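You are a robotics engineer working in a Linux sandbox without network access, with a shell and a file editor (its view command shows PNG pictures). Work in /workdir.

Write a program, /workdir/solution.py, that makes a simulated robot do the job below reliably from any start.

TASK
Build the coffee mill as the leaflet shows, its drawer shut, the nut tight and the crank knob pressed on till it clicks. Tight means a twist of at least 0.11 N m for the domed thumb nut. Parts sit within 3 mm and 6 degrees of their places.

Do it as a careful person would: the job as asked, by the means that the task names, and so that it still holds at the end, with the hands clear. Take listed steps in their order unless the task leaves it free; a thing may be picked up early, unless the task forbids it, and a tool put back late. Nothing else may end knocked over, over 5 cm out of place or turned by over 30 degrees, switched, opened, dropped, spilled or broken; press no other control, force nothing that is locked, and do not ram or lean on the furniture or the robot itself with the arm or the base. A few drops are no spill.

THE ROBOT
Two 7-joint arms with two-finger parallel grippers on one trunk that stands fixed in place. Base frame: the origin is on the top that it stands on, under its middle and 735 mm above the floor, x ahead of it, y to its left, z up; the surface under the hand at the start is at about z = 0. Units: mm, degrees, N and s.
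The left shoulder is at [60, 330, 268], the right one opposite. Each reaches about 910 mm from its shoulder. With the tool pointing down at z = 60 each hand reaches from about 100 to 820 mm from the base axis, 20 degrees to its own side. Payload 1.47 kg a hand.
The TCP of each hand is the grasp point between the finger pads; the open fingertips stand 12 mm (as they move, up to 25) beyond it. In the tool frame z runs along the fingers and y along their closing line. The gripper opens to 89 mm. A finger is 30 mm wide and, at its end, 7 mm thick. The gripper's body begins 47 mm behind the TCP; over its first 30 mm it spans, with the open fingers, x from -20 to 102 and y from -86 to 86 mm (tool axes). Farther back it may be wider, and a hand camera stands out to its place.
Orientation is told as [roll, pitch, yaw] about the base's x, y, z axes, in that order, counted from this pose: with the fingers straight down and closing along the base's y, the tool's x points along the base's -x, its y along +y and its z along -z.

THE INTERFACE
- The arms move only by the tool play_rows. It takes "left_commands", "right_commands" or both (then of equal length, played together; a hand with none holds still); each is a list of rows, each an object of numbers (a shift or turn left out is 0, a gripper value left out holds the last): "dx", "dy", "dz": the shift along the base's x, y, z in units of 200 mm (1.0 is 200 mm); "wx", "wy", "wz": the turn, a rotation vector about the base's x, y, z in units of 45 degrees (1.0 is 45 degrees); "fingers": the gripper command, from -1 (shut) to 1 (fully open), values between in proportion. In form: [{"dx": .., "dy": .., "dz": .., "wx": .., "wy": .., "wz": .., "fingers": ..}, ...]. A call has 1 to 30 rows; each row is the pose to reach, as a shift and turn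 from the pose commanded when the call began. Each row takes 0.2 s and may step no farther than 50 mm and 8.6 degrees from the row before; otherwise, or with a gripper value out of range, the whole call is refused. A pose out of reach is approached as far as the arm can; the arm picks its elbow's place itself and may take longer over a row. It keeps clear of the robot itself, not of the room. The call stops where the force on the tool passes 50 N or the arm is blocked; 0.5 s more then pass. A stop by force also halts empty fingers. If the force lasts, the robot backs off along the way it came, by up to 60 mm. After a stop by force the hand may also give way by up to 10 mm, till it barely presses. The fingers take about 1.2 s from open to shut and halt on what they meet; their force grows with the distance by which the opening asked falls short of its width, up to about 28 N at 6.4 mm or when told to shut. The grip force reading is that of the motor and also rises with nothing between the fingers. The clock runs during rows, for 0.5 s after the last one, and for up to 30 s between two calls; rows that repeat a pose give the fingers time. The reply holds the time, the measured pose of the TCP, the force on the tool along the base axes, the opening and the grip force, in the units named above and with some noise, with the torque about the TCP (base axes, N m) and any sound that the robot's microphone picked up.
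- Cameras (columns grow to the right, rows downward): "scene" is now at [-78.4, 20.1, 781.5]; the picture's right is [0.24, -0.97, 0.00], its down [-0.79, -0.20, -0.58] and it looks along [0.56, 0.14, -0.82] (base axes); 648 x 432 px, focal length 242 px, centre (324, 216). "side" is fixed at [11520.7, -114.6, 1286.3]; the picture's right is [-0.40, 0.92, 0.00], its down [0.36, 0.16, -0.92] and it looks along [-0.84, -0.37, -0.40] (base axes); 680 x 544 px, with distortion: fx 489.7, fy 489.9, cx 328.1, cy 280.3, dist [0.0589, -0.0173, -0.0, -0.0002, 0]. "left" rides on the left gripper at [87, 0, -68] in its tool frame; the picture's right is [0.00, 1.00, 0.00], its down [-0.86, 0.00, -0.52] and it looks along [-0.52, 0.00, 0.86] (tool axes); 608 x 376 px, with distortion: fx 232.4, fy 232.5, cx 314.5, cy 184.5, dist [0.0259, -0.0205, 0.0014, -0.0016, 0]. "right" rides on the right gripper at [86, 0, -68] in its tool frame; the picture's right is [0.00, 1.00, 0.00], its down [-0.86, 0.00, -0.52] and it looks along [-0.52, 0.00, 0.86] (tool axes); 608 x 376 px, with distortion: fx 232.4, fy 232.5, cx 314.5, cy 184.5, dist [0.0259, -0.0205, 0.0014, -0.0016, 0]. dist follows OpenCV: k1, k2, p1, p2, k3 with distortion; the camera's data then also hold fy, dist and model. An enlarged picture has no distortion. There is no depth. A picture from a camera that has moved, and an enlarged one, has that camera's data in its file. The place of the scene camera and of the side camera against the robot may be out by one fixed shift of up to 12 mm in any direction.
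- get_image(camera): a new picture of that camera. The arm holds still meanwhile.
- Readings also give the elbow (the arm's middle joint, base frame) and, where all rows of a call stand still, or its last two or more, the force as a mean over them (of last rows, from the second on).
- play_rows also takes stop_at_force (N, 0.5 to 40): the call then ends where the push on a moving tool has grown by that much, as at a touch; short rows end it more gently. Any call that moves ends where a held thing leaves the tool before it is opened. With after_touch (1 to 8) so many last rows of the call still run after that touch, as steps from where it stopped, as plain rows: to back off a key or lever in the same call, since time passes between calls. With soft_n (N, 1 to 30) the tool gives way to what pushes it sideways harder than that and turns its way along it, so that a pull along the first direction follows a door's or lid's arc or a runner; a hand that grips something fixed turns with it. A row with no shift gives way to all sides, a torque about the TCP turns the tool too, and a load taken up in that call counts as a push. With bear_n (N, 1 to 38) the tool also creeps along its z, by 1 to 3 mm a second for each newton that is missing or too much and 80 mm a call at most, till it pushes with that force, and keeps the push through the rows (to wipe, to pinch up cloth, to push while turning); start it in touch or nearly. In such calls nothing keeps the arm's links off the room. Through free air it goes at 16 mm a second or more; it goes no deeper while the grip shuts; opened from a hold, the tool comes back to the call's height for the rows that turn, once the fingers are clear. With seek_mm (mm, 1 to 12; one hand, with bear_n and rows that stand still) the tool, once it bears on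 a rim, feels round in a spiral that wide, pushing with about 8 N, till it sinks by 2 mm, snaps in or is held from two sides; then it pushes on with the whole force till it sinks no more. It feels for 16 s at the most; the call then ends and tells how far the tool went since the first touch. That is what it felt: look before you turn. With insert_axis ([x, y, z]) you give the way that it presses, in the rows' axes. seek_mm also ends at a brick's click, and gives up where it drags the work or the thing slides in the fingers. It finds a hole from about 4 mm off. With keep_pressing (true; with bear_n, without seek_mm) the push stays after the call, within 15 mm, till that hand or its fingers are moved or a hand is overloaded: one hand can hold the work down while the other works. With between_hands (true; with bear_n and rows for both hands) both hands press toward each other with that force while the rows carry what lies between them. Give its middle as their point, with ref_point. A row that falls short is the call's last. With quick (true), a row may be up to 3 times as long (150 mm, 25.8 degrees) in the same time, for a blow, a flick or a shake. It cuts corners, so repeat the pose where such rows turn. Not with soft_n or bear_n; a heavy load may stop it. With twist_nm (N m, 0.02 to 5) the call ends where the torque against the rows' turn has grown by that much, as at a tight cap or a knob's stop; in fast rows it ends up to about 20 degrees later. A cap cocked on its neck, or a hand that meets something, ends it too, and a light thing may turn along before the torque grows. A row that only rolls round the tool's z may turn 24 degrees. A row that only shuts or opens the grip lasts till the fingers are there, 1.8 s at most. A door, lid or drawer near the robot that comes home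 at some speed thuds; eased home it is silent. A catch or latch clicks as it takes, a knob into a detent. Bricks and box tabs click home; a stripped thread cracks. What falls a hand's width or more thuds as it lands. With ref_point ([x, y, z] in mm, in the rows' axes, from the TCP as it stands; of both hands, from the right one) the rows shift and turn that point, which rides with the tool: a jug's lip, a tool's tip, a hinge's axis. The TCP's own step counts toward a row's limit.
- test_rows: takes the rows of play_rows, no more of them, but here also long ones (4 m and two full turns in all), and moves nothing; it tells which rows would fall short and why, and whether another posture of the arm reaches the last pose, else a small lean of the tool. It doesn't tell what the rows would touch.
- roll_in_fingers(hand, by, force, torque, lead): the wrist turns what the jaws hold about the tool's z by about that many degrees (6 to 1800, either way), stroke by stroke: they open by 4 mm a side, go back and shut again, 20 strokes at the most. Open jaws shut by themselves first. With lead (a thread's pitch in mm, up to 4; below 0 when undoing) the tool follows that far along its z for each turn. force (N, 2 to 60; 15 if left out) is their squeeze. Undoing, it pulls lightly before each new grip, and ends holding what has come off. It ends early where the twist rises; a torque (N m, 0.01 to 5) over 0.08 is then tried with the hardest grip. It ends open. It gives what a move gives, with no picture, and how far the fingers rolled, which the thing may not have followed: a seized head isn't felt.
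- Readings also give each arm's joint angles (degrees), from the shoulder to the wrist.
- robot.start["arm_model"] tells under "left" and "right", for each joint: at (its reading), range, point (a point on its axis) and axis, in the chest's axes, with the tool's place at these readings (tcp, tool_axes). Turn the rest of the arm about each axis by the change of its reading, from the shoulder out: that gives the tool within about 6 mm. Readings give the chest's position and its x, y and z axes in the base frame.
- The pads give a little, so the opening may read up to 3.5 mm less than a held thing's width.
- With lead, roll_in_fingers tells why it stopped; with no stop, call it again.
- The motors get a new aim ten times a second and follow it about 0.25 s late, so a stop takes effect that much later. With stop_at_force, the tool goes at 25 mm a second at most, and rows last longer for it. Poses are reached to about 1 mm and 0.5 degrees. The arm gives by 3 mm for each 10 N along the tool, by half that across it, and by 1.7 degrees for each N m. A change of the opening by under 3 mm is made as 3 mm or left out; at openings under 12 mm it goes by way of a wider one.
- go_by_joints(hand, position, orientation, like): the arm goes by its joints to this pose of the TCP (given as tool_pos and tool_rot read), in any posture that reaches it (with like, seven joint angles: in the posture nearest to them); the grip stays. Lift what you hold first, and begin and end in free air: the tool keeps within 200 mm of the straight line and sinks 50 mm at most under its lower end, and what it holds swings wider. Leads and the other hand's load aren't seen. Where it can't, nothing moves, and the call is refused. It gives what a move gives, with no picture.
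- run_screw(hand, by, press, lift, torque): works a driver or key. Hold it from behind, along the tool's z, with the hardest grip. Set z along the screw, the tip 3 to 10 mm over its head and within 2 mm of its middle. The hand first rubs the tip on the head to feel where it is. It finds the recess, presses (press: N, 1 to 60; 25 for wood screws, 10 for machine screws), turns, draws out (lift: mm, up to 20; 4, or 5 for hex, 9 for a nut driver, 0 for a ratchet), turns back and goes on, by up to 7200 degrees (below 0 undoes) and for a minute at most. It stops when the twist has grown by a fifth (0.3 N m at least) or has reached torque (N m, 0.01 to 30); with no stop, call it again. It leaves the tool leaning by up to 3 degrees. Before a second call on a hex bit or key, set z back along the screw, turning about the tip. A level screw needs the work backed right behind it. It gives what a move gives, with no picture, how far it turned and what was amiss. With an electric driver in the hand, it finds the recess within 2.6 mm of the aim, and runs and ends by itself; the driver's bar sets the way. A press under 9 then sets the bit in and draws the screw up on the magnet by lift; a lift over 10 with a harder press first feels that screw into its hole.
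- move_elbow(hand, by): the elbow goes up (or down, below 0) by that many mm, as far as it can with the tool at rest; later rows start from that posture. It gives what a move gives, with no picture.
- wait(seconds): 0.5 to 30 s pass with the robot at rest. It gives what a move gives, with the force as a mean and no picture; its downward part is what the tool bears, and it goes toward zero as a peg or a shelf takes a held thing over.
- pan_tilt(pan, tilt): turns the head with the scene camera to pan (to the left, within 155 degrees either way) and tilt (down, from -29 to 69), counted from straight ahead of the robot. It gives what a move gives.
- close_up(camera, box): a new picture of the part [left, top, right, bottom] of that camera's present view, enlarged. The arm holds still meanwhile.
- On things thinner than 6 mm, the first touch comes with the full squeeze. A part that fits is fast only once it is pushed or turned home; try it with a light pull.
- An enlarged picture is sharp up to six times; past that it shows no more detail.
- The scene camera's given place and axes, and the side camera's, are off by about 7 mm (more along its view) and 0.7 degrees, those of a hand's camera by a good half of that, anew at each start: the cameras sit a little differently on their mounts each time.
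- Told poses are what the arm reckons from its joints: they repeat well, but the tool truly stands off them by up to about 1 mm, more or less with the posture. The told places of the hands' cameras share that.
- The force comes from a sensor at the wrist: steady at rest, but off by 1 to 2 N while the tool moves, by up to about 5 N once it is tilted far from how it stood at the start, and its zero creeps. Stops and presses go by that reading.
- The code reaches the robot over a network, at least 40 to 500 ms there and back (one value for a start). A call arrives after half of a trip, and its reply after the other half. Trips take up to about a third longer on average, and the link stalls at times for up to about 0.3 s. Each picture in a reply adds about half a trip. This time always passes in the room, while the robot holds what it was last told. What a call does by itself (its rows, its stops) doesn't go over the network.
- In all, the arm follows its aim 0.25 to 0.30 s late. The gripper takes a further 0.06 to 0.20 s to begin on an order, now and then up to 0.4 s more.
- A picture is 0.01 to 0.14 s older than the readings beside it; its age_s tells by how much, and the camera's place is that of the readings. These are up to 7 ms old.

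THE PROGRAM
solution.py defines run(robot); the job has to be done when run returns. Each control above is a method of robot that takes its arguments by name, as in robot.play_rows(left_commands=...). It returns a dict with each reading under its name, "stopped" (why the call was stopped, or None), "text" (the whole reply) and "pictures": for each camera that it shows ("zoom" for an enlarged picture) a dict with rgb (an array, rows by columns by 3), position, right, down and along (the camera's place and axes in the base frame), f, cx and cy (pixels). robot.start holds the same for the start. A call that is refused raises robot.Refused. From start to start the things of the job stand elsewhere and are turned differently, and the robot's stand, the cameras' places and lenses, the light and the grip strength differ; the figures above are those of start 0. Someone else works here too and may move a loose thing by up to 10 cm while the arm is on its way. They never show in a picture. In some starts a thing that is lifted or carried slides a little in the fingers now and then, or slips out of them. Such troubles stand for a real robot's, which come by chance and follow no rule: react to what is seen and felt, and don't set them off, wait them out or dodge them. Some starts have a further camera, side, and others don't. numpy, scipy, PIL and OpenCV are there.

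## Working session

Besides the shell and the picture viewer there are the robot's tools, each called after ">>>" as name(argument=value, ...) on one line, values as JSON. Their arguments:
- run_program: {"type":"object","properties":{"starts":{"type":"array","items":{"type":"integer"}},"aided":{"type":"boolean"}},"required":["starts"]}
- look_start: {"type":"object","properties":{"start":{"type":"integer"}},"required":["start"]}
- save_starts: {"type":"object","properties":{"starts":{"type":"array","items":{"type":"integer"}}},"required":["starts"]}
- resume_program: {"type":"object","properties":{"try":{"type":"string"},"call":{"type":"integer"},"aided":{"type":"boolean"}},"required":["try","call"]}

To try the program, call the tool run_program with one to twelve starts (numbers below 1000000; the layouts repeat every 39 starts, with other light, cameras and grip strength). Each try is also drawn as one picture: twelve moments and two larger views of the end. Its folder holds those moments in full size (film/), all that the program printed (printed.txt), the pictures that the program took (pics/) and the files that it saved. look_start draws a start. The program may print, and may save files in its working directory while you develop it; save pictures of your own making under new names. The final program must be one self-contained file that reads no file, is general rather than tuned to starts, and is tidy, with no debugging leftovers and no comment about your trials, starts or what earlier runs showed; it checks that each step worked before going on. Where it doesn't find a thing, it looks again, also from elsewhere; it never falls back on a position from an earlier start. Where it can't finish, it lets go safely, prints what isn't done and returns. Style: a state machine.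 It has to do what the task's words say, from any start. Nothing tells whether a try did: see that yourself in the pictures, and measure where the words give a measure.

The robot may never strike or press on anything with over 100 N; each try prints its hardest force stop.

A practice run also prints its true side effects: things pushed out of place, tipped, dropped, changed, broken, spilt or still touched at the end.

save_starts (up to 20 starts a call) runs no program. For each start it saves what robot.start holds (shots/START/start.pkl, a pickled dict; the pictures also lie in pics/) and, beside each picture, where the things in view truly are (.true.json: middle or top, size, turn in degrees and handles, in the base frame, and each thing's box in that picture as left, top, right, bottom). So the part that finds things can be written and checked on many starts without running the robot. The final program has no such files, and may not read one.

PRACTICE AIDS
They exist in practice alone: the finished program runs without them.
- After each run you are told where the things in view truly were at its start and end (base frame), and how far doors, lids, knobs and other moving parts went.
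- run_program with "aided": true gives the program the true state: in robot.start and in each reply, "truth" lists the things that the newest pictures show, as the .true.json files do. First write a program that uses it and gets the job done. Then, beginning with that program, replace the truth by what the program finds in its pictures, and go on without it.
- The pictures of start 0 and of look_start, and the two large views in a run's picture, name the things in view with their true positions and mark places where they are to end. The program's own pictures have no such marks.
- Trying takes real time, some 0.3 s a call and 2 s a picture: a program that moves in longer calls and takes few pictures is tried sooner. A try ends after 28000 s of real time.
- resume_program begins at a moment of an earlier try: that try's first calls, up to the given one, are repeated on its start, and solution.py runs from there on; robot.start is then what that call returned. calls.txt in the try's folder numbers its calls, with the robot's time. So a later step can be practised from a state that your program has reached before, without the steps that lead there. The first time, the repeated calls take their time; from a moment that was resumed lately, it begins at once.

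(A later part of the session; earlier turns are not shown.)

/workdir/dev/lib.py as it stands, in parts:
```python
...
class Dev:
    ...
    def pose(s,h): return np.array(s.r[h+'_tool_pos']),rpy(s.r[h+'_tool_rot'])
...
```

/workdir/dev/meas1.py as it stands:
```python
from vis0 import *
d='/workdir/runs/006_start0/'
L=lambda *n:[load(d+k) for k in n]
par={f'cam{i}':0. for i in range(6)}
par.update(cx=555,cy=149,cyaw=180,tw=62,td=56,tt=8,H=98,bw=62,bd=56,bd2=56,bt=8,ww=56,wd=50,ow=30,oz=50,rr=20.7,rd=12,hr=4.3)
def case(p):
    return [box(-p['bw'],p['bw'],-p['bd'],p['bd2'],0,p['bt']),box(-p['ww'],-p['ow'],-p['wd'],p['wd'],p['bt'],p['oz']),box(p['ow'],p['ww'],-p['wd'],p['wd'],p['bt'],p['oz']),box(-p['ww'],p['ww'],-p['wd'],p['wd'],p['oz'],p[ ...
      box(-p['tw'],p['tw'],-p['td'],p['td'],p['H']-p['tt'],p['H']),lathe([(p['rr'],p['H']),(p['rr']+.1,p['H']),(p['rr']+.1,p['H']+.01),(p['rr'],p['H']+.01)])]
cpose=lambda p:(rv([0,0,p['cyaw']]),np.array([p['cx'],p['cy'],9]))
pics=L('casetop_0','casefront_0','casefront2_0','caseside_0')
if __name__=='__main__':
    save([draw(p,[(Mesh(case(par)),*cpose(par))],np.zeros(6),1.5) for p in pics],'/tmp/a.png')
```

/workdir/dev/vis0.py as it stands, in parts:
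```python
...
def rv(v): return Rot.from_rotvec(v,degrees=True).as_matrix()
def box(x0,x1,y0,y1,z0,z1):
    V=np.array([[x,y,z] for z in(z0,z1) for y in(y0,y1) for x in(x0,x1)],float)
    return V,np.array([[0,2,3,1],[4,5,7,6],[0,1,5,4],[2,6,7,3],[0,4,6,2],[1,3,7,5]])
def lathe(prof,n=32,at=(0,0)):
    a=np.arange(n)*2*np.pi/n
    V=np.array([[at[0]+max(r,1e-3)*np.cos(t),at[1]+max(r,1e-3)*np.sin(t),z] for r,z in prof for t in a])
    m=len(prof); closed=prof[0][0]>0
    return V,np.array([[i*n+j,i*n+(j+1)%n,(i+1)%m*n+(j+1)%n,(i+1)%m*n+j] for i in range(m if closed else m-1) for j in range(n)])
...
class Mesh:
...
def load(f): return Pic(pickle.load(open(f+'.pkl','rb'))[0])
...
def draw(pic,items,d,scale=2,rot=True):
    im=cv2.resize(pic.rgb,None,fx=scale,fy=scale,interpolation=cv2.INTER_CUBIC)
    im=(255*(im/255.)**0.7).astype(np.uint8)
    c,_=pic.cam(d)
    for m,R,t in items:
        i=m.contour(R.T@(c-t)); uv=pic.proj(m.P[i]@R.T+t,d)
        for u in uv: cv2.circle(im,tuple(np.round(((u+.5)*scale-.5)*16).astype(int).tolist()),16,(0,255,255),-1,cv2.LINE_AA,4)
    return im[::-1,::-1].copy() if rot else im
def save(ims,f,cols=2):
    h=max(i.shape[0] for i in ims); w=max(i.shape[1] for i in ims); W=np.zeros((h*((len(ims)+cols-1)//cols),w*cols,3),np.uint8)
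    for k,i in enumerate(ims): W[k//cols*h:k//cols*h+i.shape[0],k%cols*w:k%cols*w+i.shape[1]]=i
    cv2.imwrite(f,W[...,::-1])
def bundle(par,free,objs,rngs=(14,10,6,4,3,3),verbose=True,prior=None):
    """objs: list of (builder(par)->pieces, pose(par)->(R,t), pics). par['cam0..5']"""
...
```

View /tmp/a.png

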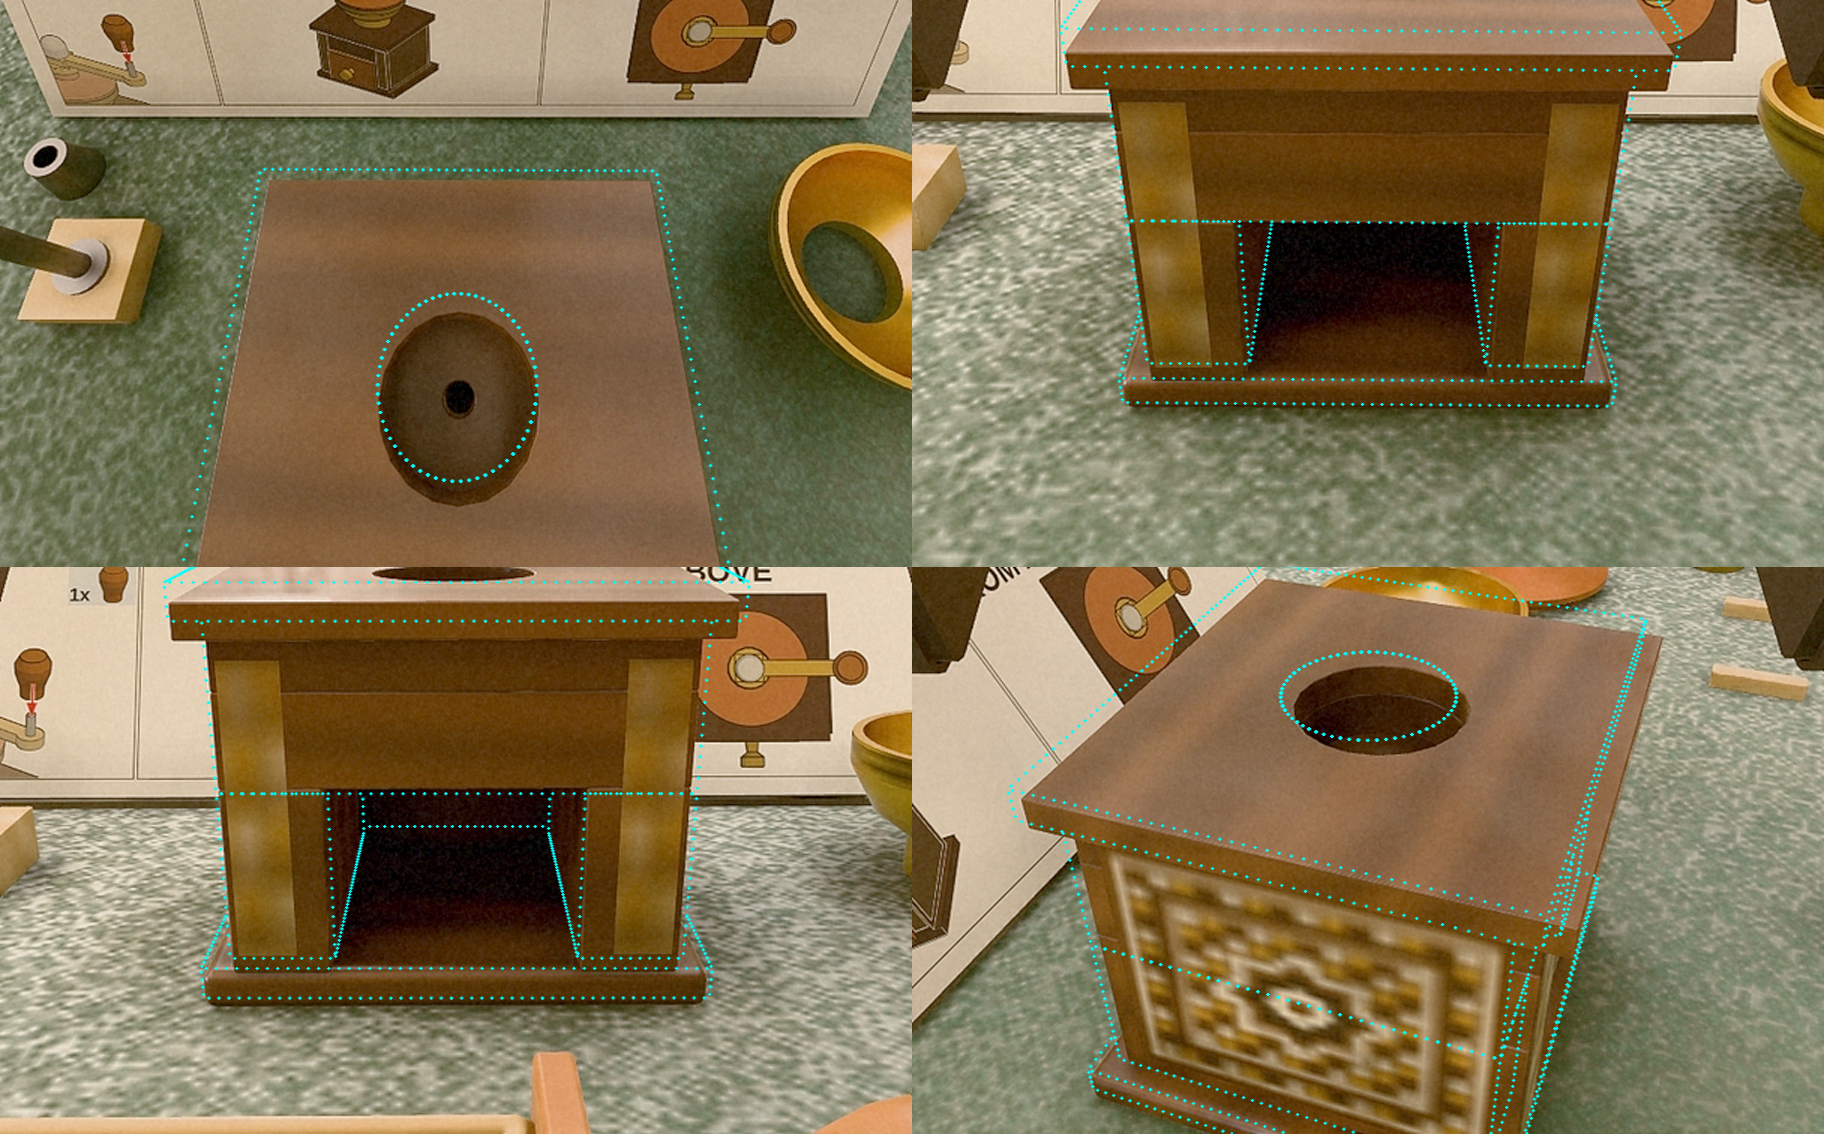

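```bash
cd /workdir/dev; cat > meas2.py <<'E'
from meas1 import *
def ring(r,z,at=(0,0)): return lathe([(r,z),(r+.02,z),(r+.02,z+.02),(r,z+.02)],at=at)
par.update(cy=152,td=59,bd=56,bd2=59,wd=53,hx=385,hy=108,hR=45.5,hRi=42.5,hH=44,hRn=20.7,hHn=10,lx=244,ly=122,lR=45,lz=6,lb=12,lh=5.5,lH=24,sx=715,sy=108,sw=20,sh=16,rx=183,ry=219,rR=16,rh=5.6,rH=8.5,bx=863,by=302,bR=19.5,bi=14.3,bH=30,ox=745,oy=62,oR=9,oi=5.4,oH=25)
at=lambda a,b:(lambda p:(np.eye(3),np.array([p[a],p[b],9])))
objs=[(lambda p:[ring(p['hR'],p['hH']),ring(p['hRi'],p['hH'])],at('hx','hy'),L('hopper_0','hopper2_0')),
(lambda p:[ring(p['lb'],p['lH']),ring(p['lh'],p['lH'])],at('lx','ly'),L('lid_0','lid2_0')),
(lambda p:[ring(p['lR'],p['lz'])],at('lx','ly'),L('lid_0','lid2_0')),
(lambda p:[box(-p['sw'],p['sw'],-p['sw'],p['sw'],0,p['sh'])],at('sx','sy'),L('spindle_0','spindle2_0','casetop_0')),
(case,cpose,pics)]
cams=[f'cam{i}' for i in range(6)]
par=bundle(par,cams+['cx','cy','hx','hy','lx','ly','sx','sy'],objs,(30,24,18,14,10))
fr=cams+['cx','cy','cyaw','hx','hy','lx','ly','sx','sy','tw','td','tt','H','bw','bd','bd2','bt','ww','wd','ow','oz','rr','hR','hRi','hH','lR','lz','lb','lh','lH','sw','sh']
par=bundle(par,fr,objs,(14,10,8,6,4,3,3),prior={k:0.02 for k in fr})
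pickle.dump(par,open('par.pkl','wb'))
cam=np.array([par[k] for k in cams])
save([draw(p,[(Mesh(b(par)),*po(par))],cam,1) for b,po,ps in objs for p in ps],'/tmp/a.png',3)
E
python3 meas2.py
```

```text
res 2.57 cam0=0.03(0.05), cam1=0.95(0.05), cam2=-0.58(0.03), cam3=-0.41(0.01), cam4=0.00(0.01), cam5=-0.01(0.01), cx=554.68(0.03), cy=151.69(0.03), hx=385.07(0.02), hy=107.78(0.03), lx=243.56(0.02), ly=120.39(0.03), sx=715.40(0.02), sy=107.13(0.03)
res 0.14 cam0=0.72(0.07), cam1=0.82(0.07), cam2=-0.64(0.08), cam3=-0.40(0.01), cam4=-0.07(0.02), cam5=0.24(0.01), cx=555.54(0.03), cy=152.11(0.03), cyaw=179.92(0.03), hx=385.41(0.03), hy=106.84(0.04), lx=244.47(0.03), ly=120.49(0.04), sx=715.60(0.04), sy=106.83(0.03), tw=59.87(0.04), td=57.98(0.04), tt=7.77(0.06), H=97.66(0.07), bw=60.62(0.08), bd=50.66(0.09), bd2=58.65(0.25), bt=9.98(0.08), ww=53.79(0.04), wd=51.96(0.07), ow=30.27(0.04), oz=47.63(0.14), rr=20.66(0.03), hR=45.85(0.02), hRi=42.70(0.02), hH=43.33(0.06), lR=46.39(0.02), lz=8.32(0.06), lb=13.12(0.02), lh=5.61(0.02), lH=23.43(0.07), sw=20.05(0.02), sh=17.40(0.11)
```

View /tmp/a.png

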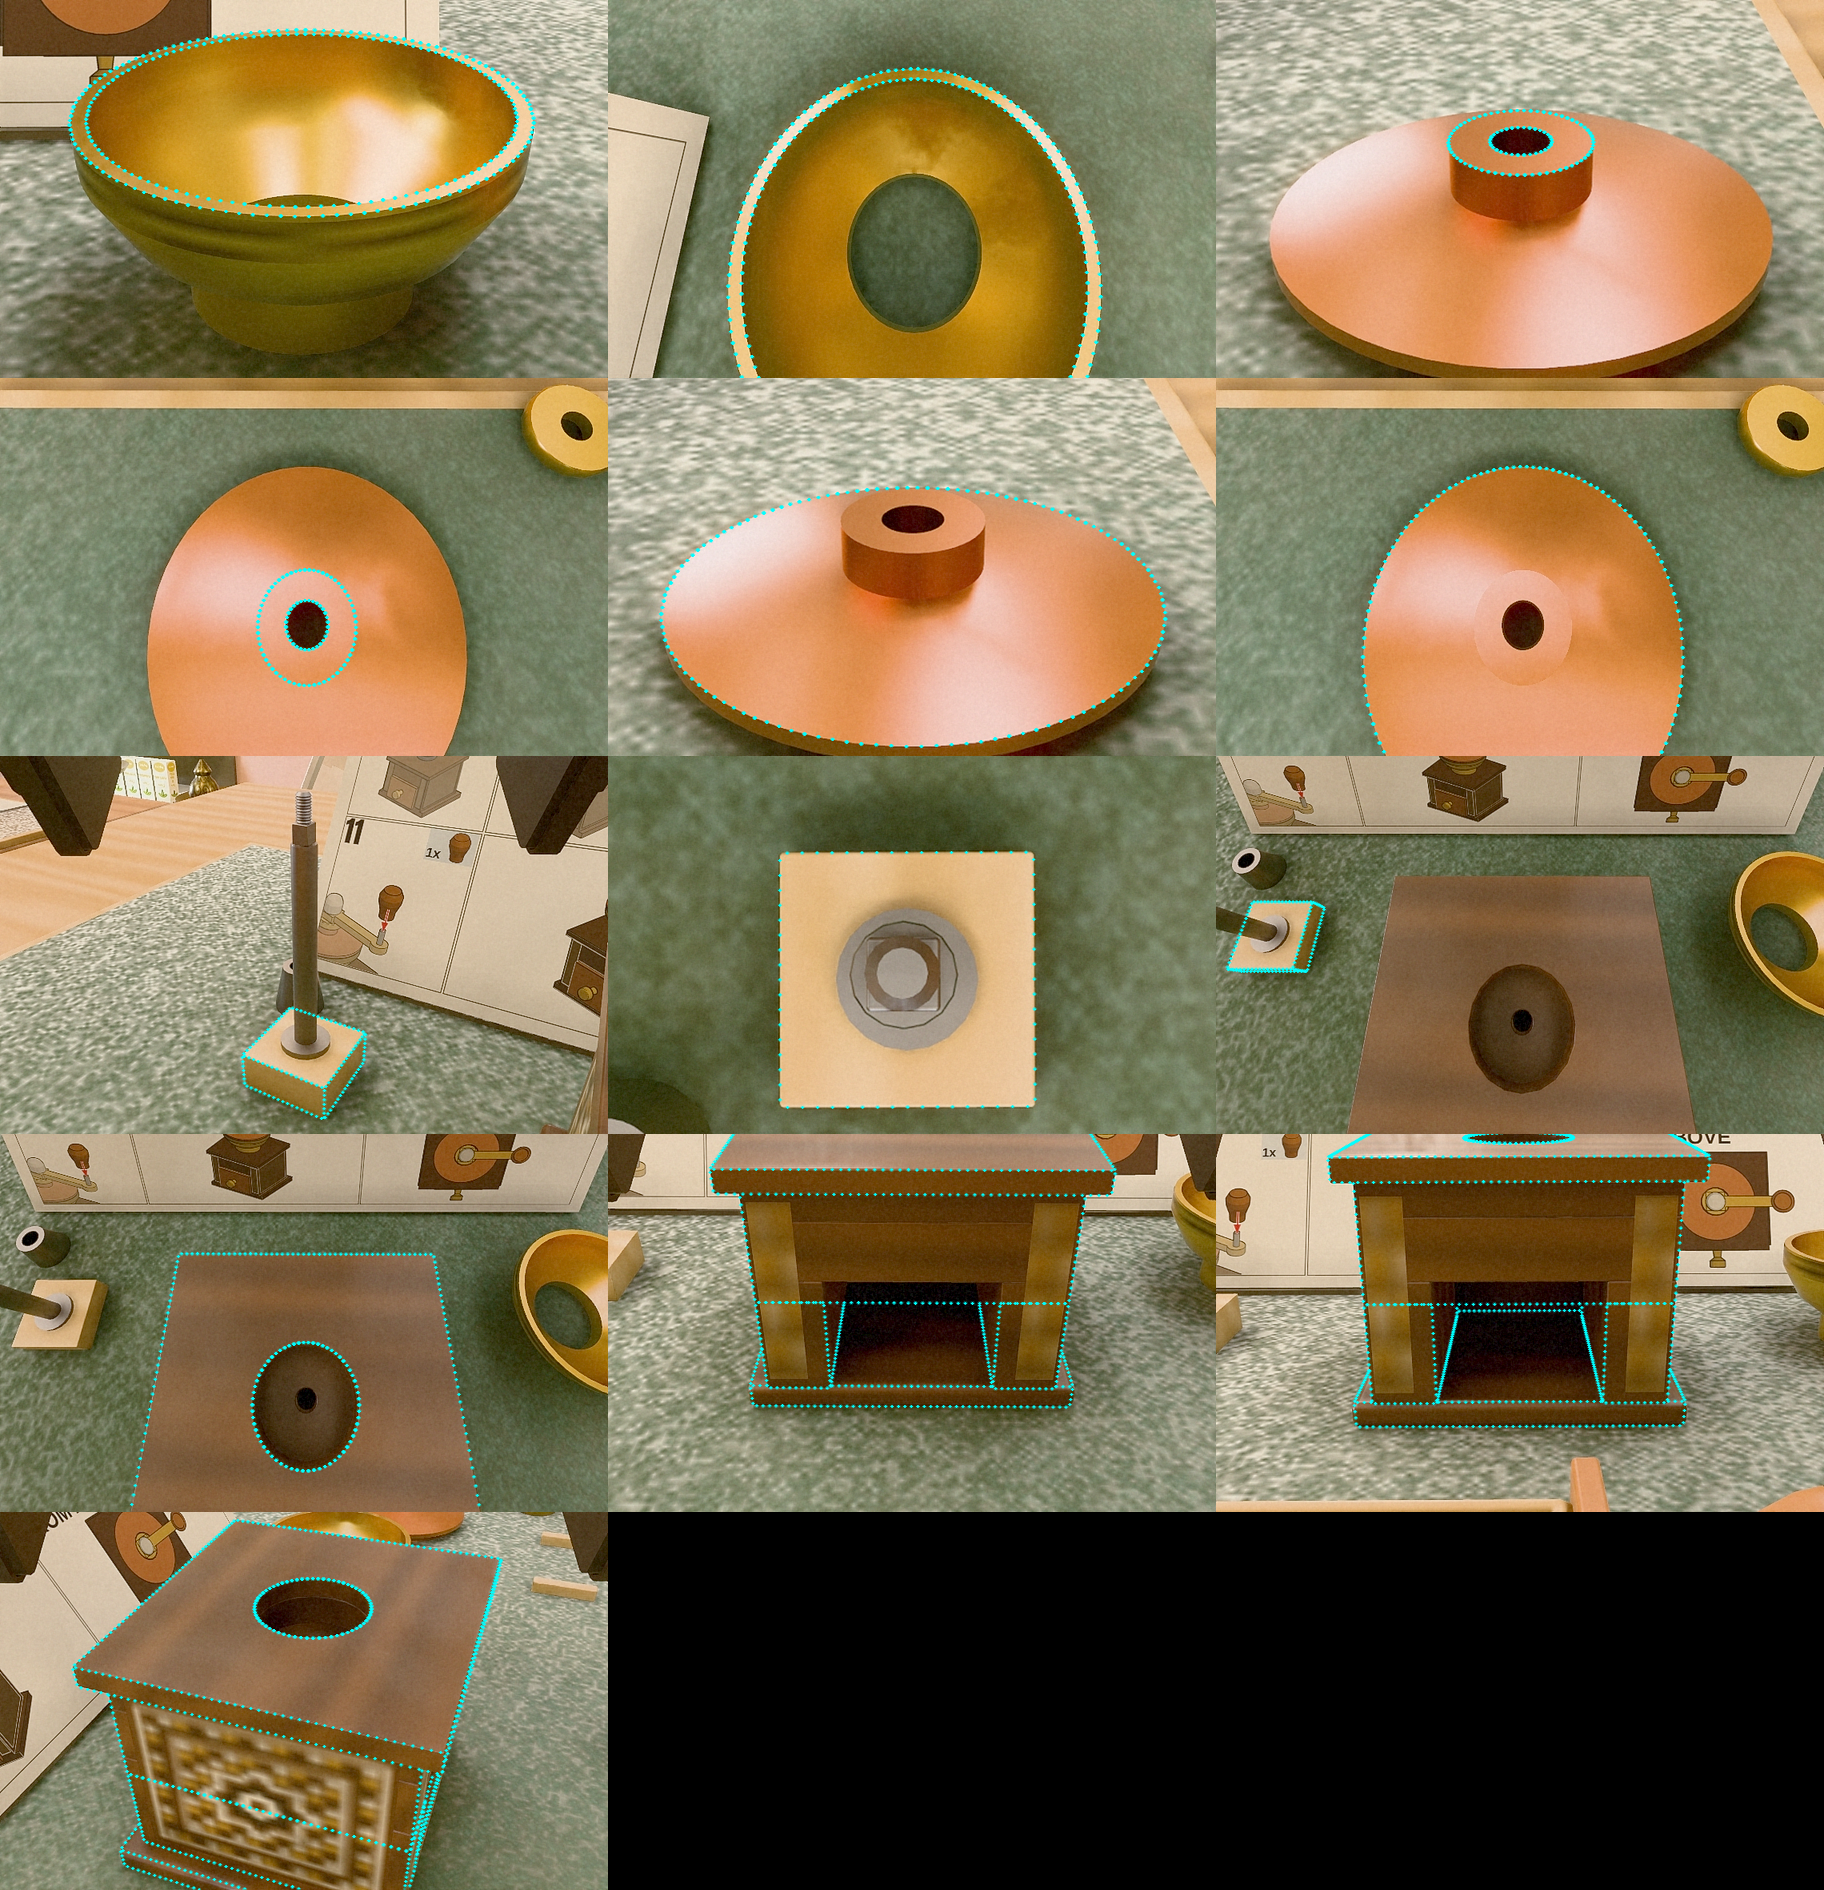

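```bash
cd /workdir/dev; cat > meas3.py <<'E'
from meas1 import *
par=pickle.load(open('par.pkl','rb'))
def ring(r,z,at=(0,0)): return lathe([(r,z),(r+.02,z),(r+.02,z+.02),(r,z+.02)],at=at)
Z=8.7
at=lambda a,b:(lambda p:(np.eye(3),np.array([p[a],p[b],Z])))
cam=np.array([par[f'cam{i}'] for i in range(6)])
ims=[]
def go(build,pose,pics,f1,f2,r1=(24,18,12),r2=(12,8,6,4,3,3),**init):
    global par
    par.update(init); pics=L(*pics) if isinstance(pics[0],str) else pics
    o=[(build,pose,pics)]
    if f1: par=bundle(par,f1.split(),o,r1,False)
    fr=(f1+' '+f2).split(); par=bundle(par,fr,o,r2,prior={k:0.05 for k in fr})
    ims.extend(draw(p,[(Mesh(build(par),1.5),*pose(par))],cam,1) for p in pics)
if __name__=='__main__':
  go(lambda p:[box(-p['ow'],p['ow'],-p['wd'],-p['wd']+.02,p['bt'],p['oz'])],cpose,['casefront_0','casefront2_0'],'','ow oz',r2=(6,4,3,3),oz=55)
  go(lambda p:[ring(p['rr'],p['H']),ring(p['rf'],p['rz']),ring(p['hr'],p['rz'])],cpose,['casetop_1'],'','rz hr',rf=20.7,rz=80,hr=4.6)
  def drawer(p):
    w,l,h,t=p['dw'],p['dl'],p['dh'],p['dt']
    return [box(-w,-w+t,0,l,0,h),box(w-t,w,0,l,0,h),box(-w+t,w-t,l-t,l,0,h),box(-w+t,w-t,0,t,0,h),box(-p['fw'],p['fw'],-p['ft'],0,0,p['fh']),
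      (lambda V,Q:(np.c_[V[:,0],-V[:,2],V[:,1]+p['kz']],Q))(*lathe([(0,p['ft']),(p['ks'],p['ft']),(p['ks'],p['k1']),(p['kr'],p['k2']),(p['kr'],p['k3']),(0,p['k3'])],16))]
  go(drawer,lambda p:(rv([0,0,p['dyaw']]),np.array([p['dx'],p['dy'],Z])),['drawer_0','drawer2_0','casefront_drawer','casefront2_0'],'dx dy dyaw','dw dl dh dt fw ft fh kz ks k1 k2 k3 kr',dx=542,dy=355,dyaw=-90,dw=29.5,dl=96,dh=44,dt=4,fw=36,ft=6,fh=50,kz=25,ks=3.5,k1=13,k2=16,k3=23,kr=8)
  def spindle(p):
    return [lathe([(0,p['sh']),(p['cr'],p['sh']),(p['cr'],p['cz']),(p['sr'],p['cz']),(p['sr'],p['s1']),(0,p['s1'])]),box(-p['q'],p['q'],-p['q'],p['q'],p['s1'],p['s2']),lathe([(0,p['s2']),(3,p['s2']),(3,p['s3']-1),(p['tr'],p['s3']),(0,p['s3'])])]
  go(spindle,lambda p:(rv([p['ta'],p['tb'],0]),np.array([p['sx'],p['sy'],Z])),['spindle_0','spindle_top','spindle_bot','spindle2_0'],'ta tb','cr cz sr s1 s2 s3 q tr',ta=0,tb=0,cr=11,cz=21,sr=5,s1=109,s2=117,s3=127,q=3.5,tr=2.2,sh=18)
  go(lambda p:[lathe([(p['oi'],0),(p['oB'],0),(p['oR'],p['oH']),(p['oi'],p['oH'])])],at('ox','oy'),['cone_0','spindle2_cone','spindle_bot'],'ox oy','oi oB oR oH',oB=13.3)
  save(ims,'/tmp/a.png',3); ims.clear()
  go(lambda p:[lathe([(p['bi2'],0),(p['bR'],0),(p['bR'],p['bH']),(p['bi'],p['bH'])])],at('bx','by'),['rburr_0','rburr2_0'],'bx by','bi bR bH',bR=20,bi2=15)
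  go(lambda p:[lathe([(p['hRn'],0),(p['hRo'],0),(p['hRo'],p['hHn']),(p['h1r'],p['h1z']),(p['h2r'],p['h2z']),(p['hR'],p['hH']),(p['hRi'],p['hH']),(p['h2r']-3,p['h2z']),(p['h1r']-3,p['h1z']),(p['hRn'],p['hHn2'])])],at('hx','hy'),['hopper_0','hopper2_0','casetop_0'],'','hRn hRo hHn hHn2 h1r h2r',hRo=24,hHn=13,hHn2=13,h1r=36,h1z=25,h2r=43.5,h2z=35,hH=44)
  go(lambda p:[lathe([(p['lh'],0),(41,0),(41,p['lz0']),(p['lR'],p['lz0']),(p['lR'],p['lz']),(p['lb'],p['lbz']),(p['lb'],p['lH']),(p['lh'],p['lH'])])],at('lx','ly'),['lid_0','lid2_0'],'','lz0 lz lbz lH',lz0=5,lbz=14)
  go(lambda p:[lathe([(p['rh'],0),(p['rR'],0),(p['rR'],p['rH']),(p['rh'],p['rH'])])],at('rx','ry'),['lid_ring','ring_0'],'rx ry','rh rR rH',rR=16.5)
  def crank(p):
    a,b,H=p['ka'],p['kb'],p['kH']
    return [box(-a,-b,-a,a,0,H),box(b,a,-a,a,0,H),box(-b,b,-a,-b,0,H),box(-b,b,b,a,0,H),box(a,p['kL']-7,-p['kw'],p['kw'],p['kz0'],p['kz1']),lathe([(0,0),(p['kR'],0),(p['kR'],p['kz1']),(p['kp'],p['kz1']),(p['kp'],p['kP']),(0,p['kP'])],at=(p['kL'],0))]
  go(crank,lambda p:(rv([0,0,p['kyaw']]),np.array([p['kx'],p['ky'],Z])),['crank_0','crank2_0'],'kx ky kyaw','ka kb kH kL kw kz1 kR kp kP',kx=257,ky=311,kyaw=139,ka=11,kb=3.8,kH=8,kL=78,kw=6,kz0=0,kz1=8,kR=10,kp=3,kP=26)
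  go(lambda p:[lathe([(0,0),(p['nR'],0),(p['nR'],p['n1']),(p['n2r'],16),(p['n3r'],19),(0,p['nH'])])],at('nx','ny'),['nut_0','nut2_0','casefront_drawer'],'nx ny','nR n1 n2r n3r nH',nx=657,ny=290,nR=11.3,n1=12,n2r=9.5,n3r=5.5,nH=20)
  def kpose(p):
    R=rv([0,0,p['wyaw']])@rv([0,p['wt'],0]); return R,np.array([p['wx'],p['wy'],p['wz']])-R@[0,0,18]
  go(lambda p:[lathe([(3,0),(p['w0'],0),(p['w0'],p['w1z']),(p['w2'],p['w2z']),(p['w3'],p['w3z']),(p['w4'],p['w4z']),(0.01,p['wH']),(0.01,18),(3,18)])],kpose,['knob_0','knob2_0','casefront_drawer','drawer2_0','drawer_0'],'wx wy wz wyaw wt','w0 w1z w2 w2z w3 w3z w4 w4z wH',wx=484,wy=296,wz=21,wyaw=180,wt=77,w0=8.5,w1z=6,w2=12.5,w2z=20,w3=13,w3z=28,w4=10,w4z=34,wH=36)
  save(ims,'/tmp/b.png',4)
  pickle.dump(par,open('par2.pkl','wb'))
E
python3 meas3.py
```

```text
res 0.39 ow=30.24(0.05), oz=55.72(0.03)
res 0.66 rz=97.91(0.14), hr=4.10(0.04)
res 0.47 dx=544.73(0.04), dy=353.77(0.03), dyaw=-89.79(0.03), dw=29.35(0.03), dl=94.18(0.08), dh=43.14(0.05), dt=3.49(0.04), fw=35.69(0.07), ft=5.82(0.06), fh=49.39(0.08), kz=24.89(0.29), ks=4.19(0.13), k1=14.10(0.12), k2=18.25(0.11), k3=25.64(0.13), kr=8.81(0.09)
res 0.42 ta=0.01(0.01), tb=0.02(0.01), cr=11.03(0.02), cz=20.82(0.04), sr=4.99(0.02), s1=109.08(0.04), s2=116.88(0.03), s3=127.03(0.03), q=3.11(0.03), tr=1.99(0.02)
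res 0.5 ox=745.81(0.01), oy=60.83(0.02), oi=5.49(0.02), oB=13.56(0.03), oR=9.08(0.01), oH=24.98(0.07)
res 0.83 bx=863.36(0.03), by=301.34(0.02), bi=14.19(0.02), bR=19.36(0.02), bH=30.71(0.05)
res 0.66 hRn=20.88(0.03), hRo=25.09(0.08), hHn=13.22(0.31), hHn2=11.45(0.09), h1r=34.75(0.40), h2r=39.91(0.15)
res 0.16 lz0=5.56(0.05), lz=8.63(0.02), lbz=14.71(0.07), lH=23.74(0.04)
res 0.28 rx=183.11(0.02), ry=217.92(0.02), rh=5.60(0.02), rR=16.14(0.01), rH=7.96(0.03)
res 0.25 kx=257.58(0.03), ky=309.89(0.04), kyaw=139.12(0.05), ka=10.89(0.03), kb=3.80(0.04), kH=7.93(0.07), kL=78.18(0.05), kw=5.70(0.04), kz1=7.98(0.05), kR=9.97(0.04), kp=3.46(0.03), kP=25.03(0.08)
res 0.85 nx=657.57(0.03), ny=288.51(0.03), nR=11.07(0.03), n1=11.98(0.28), n2r=9.55(0.05), n3r=5.29(0.08), nH=20.00(4.47)
res 0.68 wx=483.81(0.05), wy=295.52(0.02), wz=20.54(0.03), wyaw=177.09(0.10), wt=77.39(0.12), w0=8.65(0.04), w1z=5.59(0.21), w2=13.13(0.08), w2z=19.54(0.36), w3=13.58(0.05), w3z=26.19(0.15), w4=10.10(0.02), w4z=33.34(0.05), wH=36.84(0.11)
```

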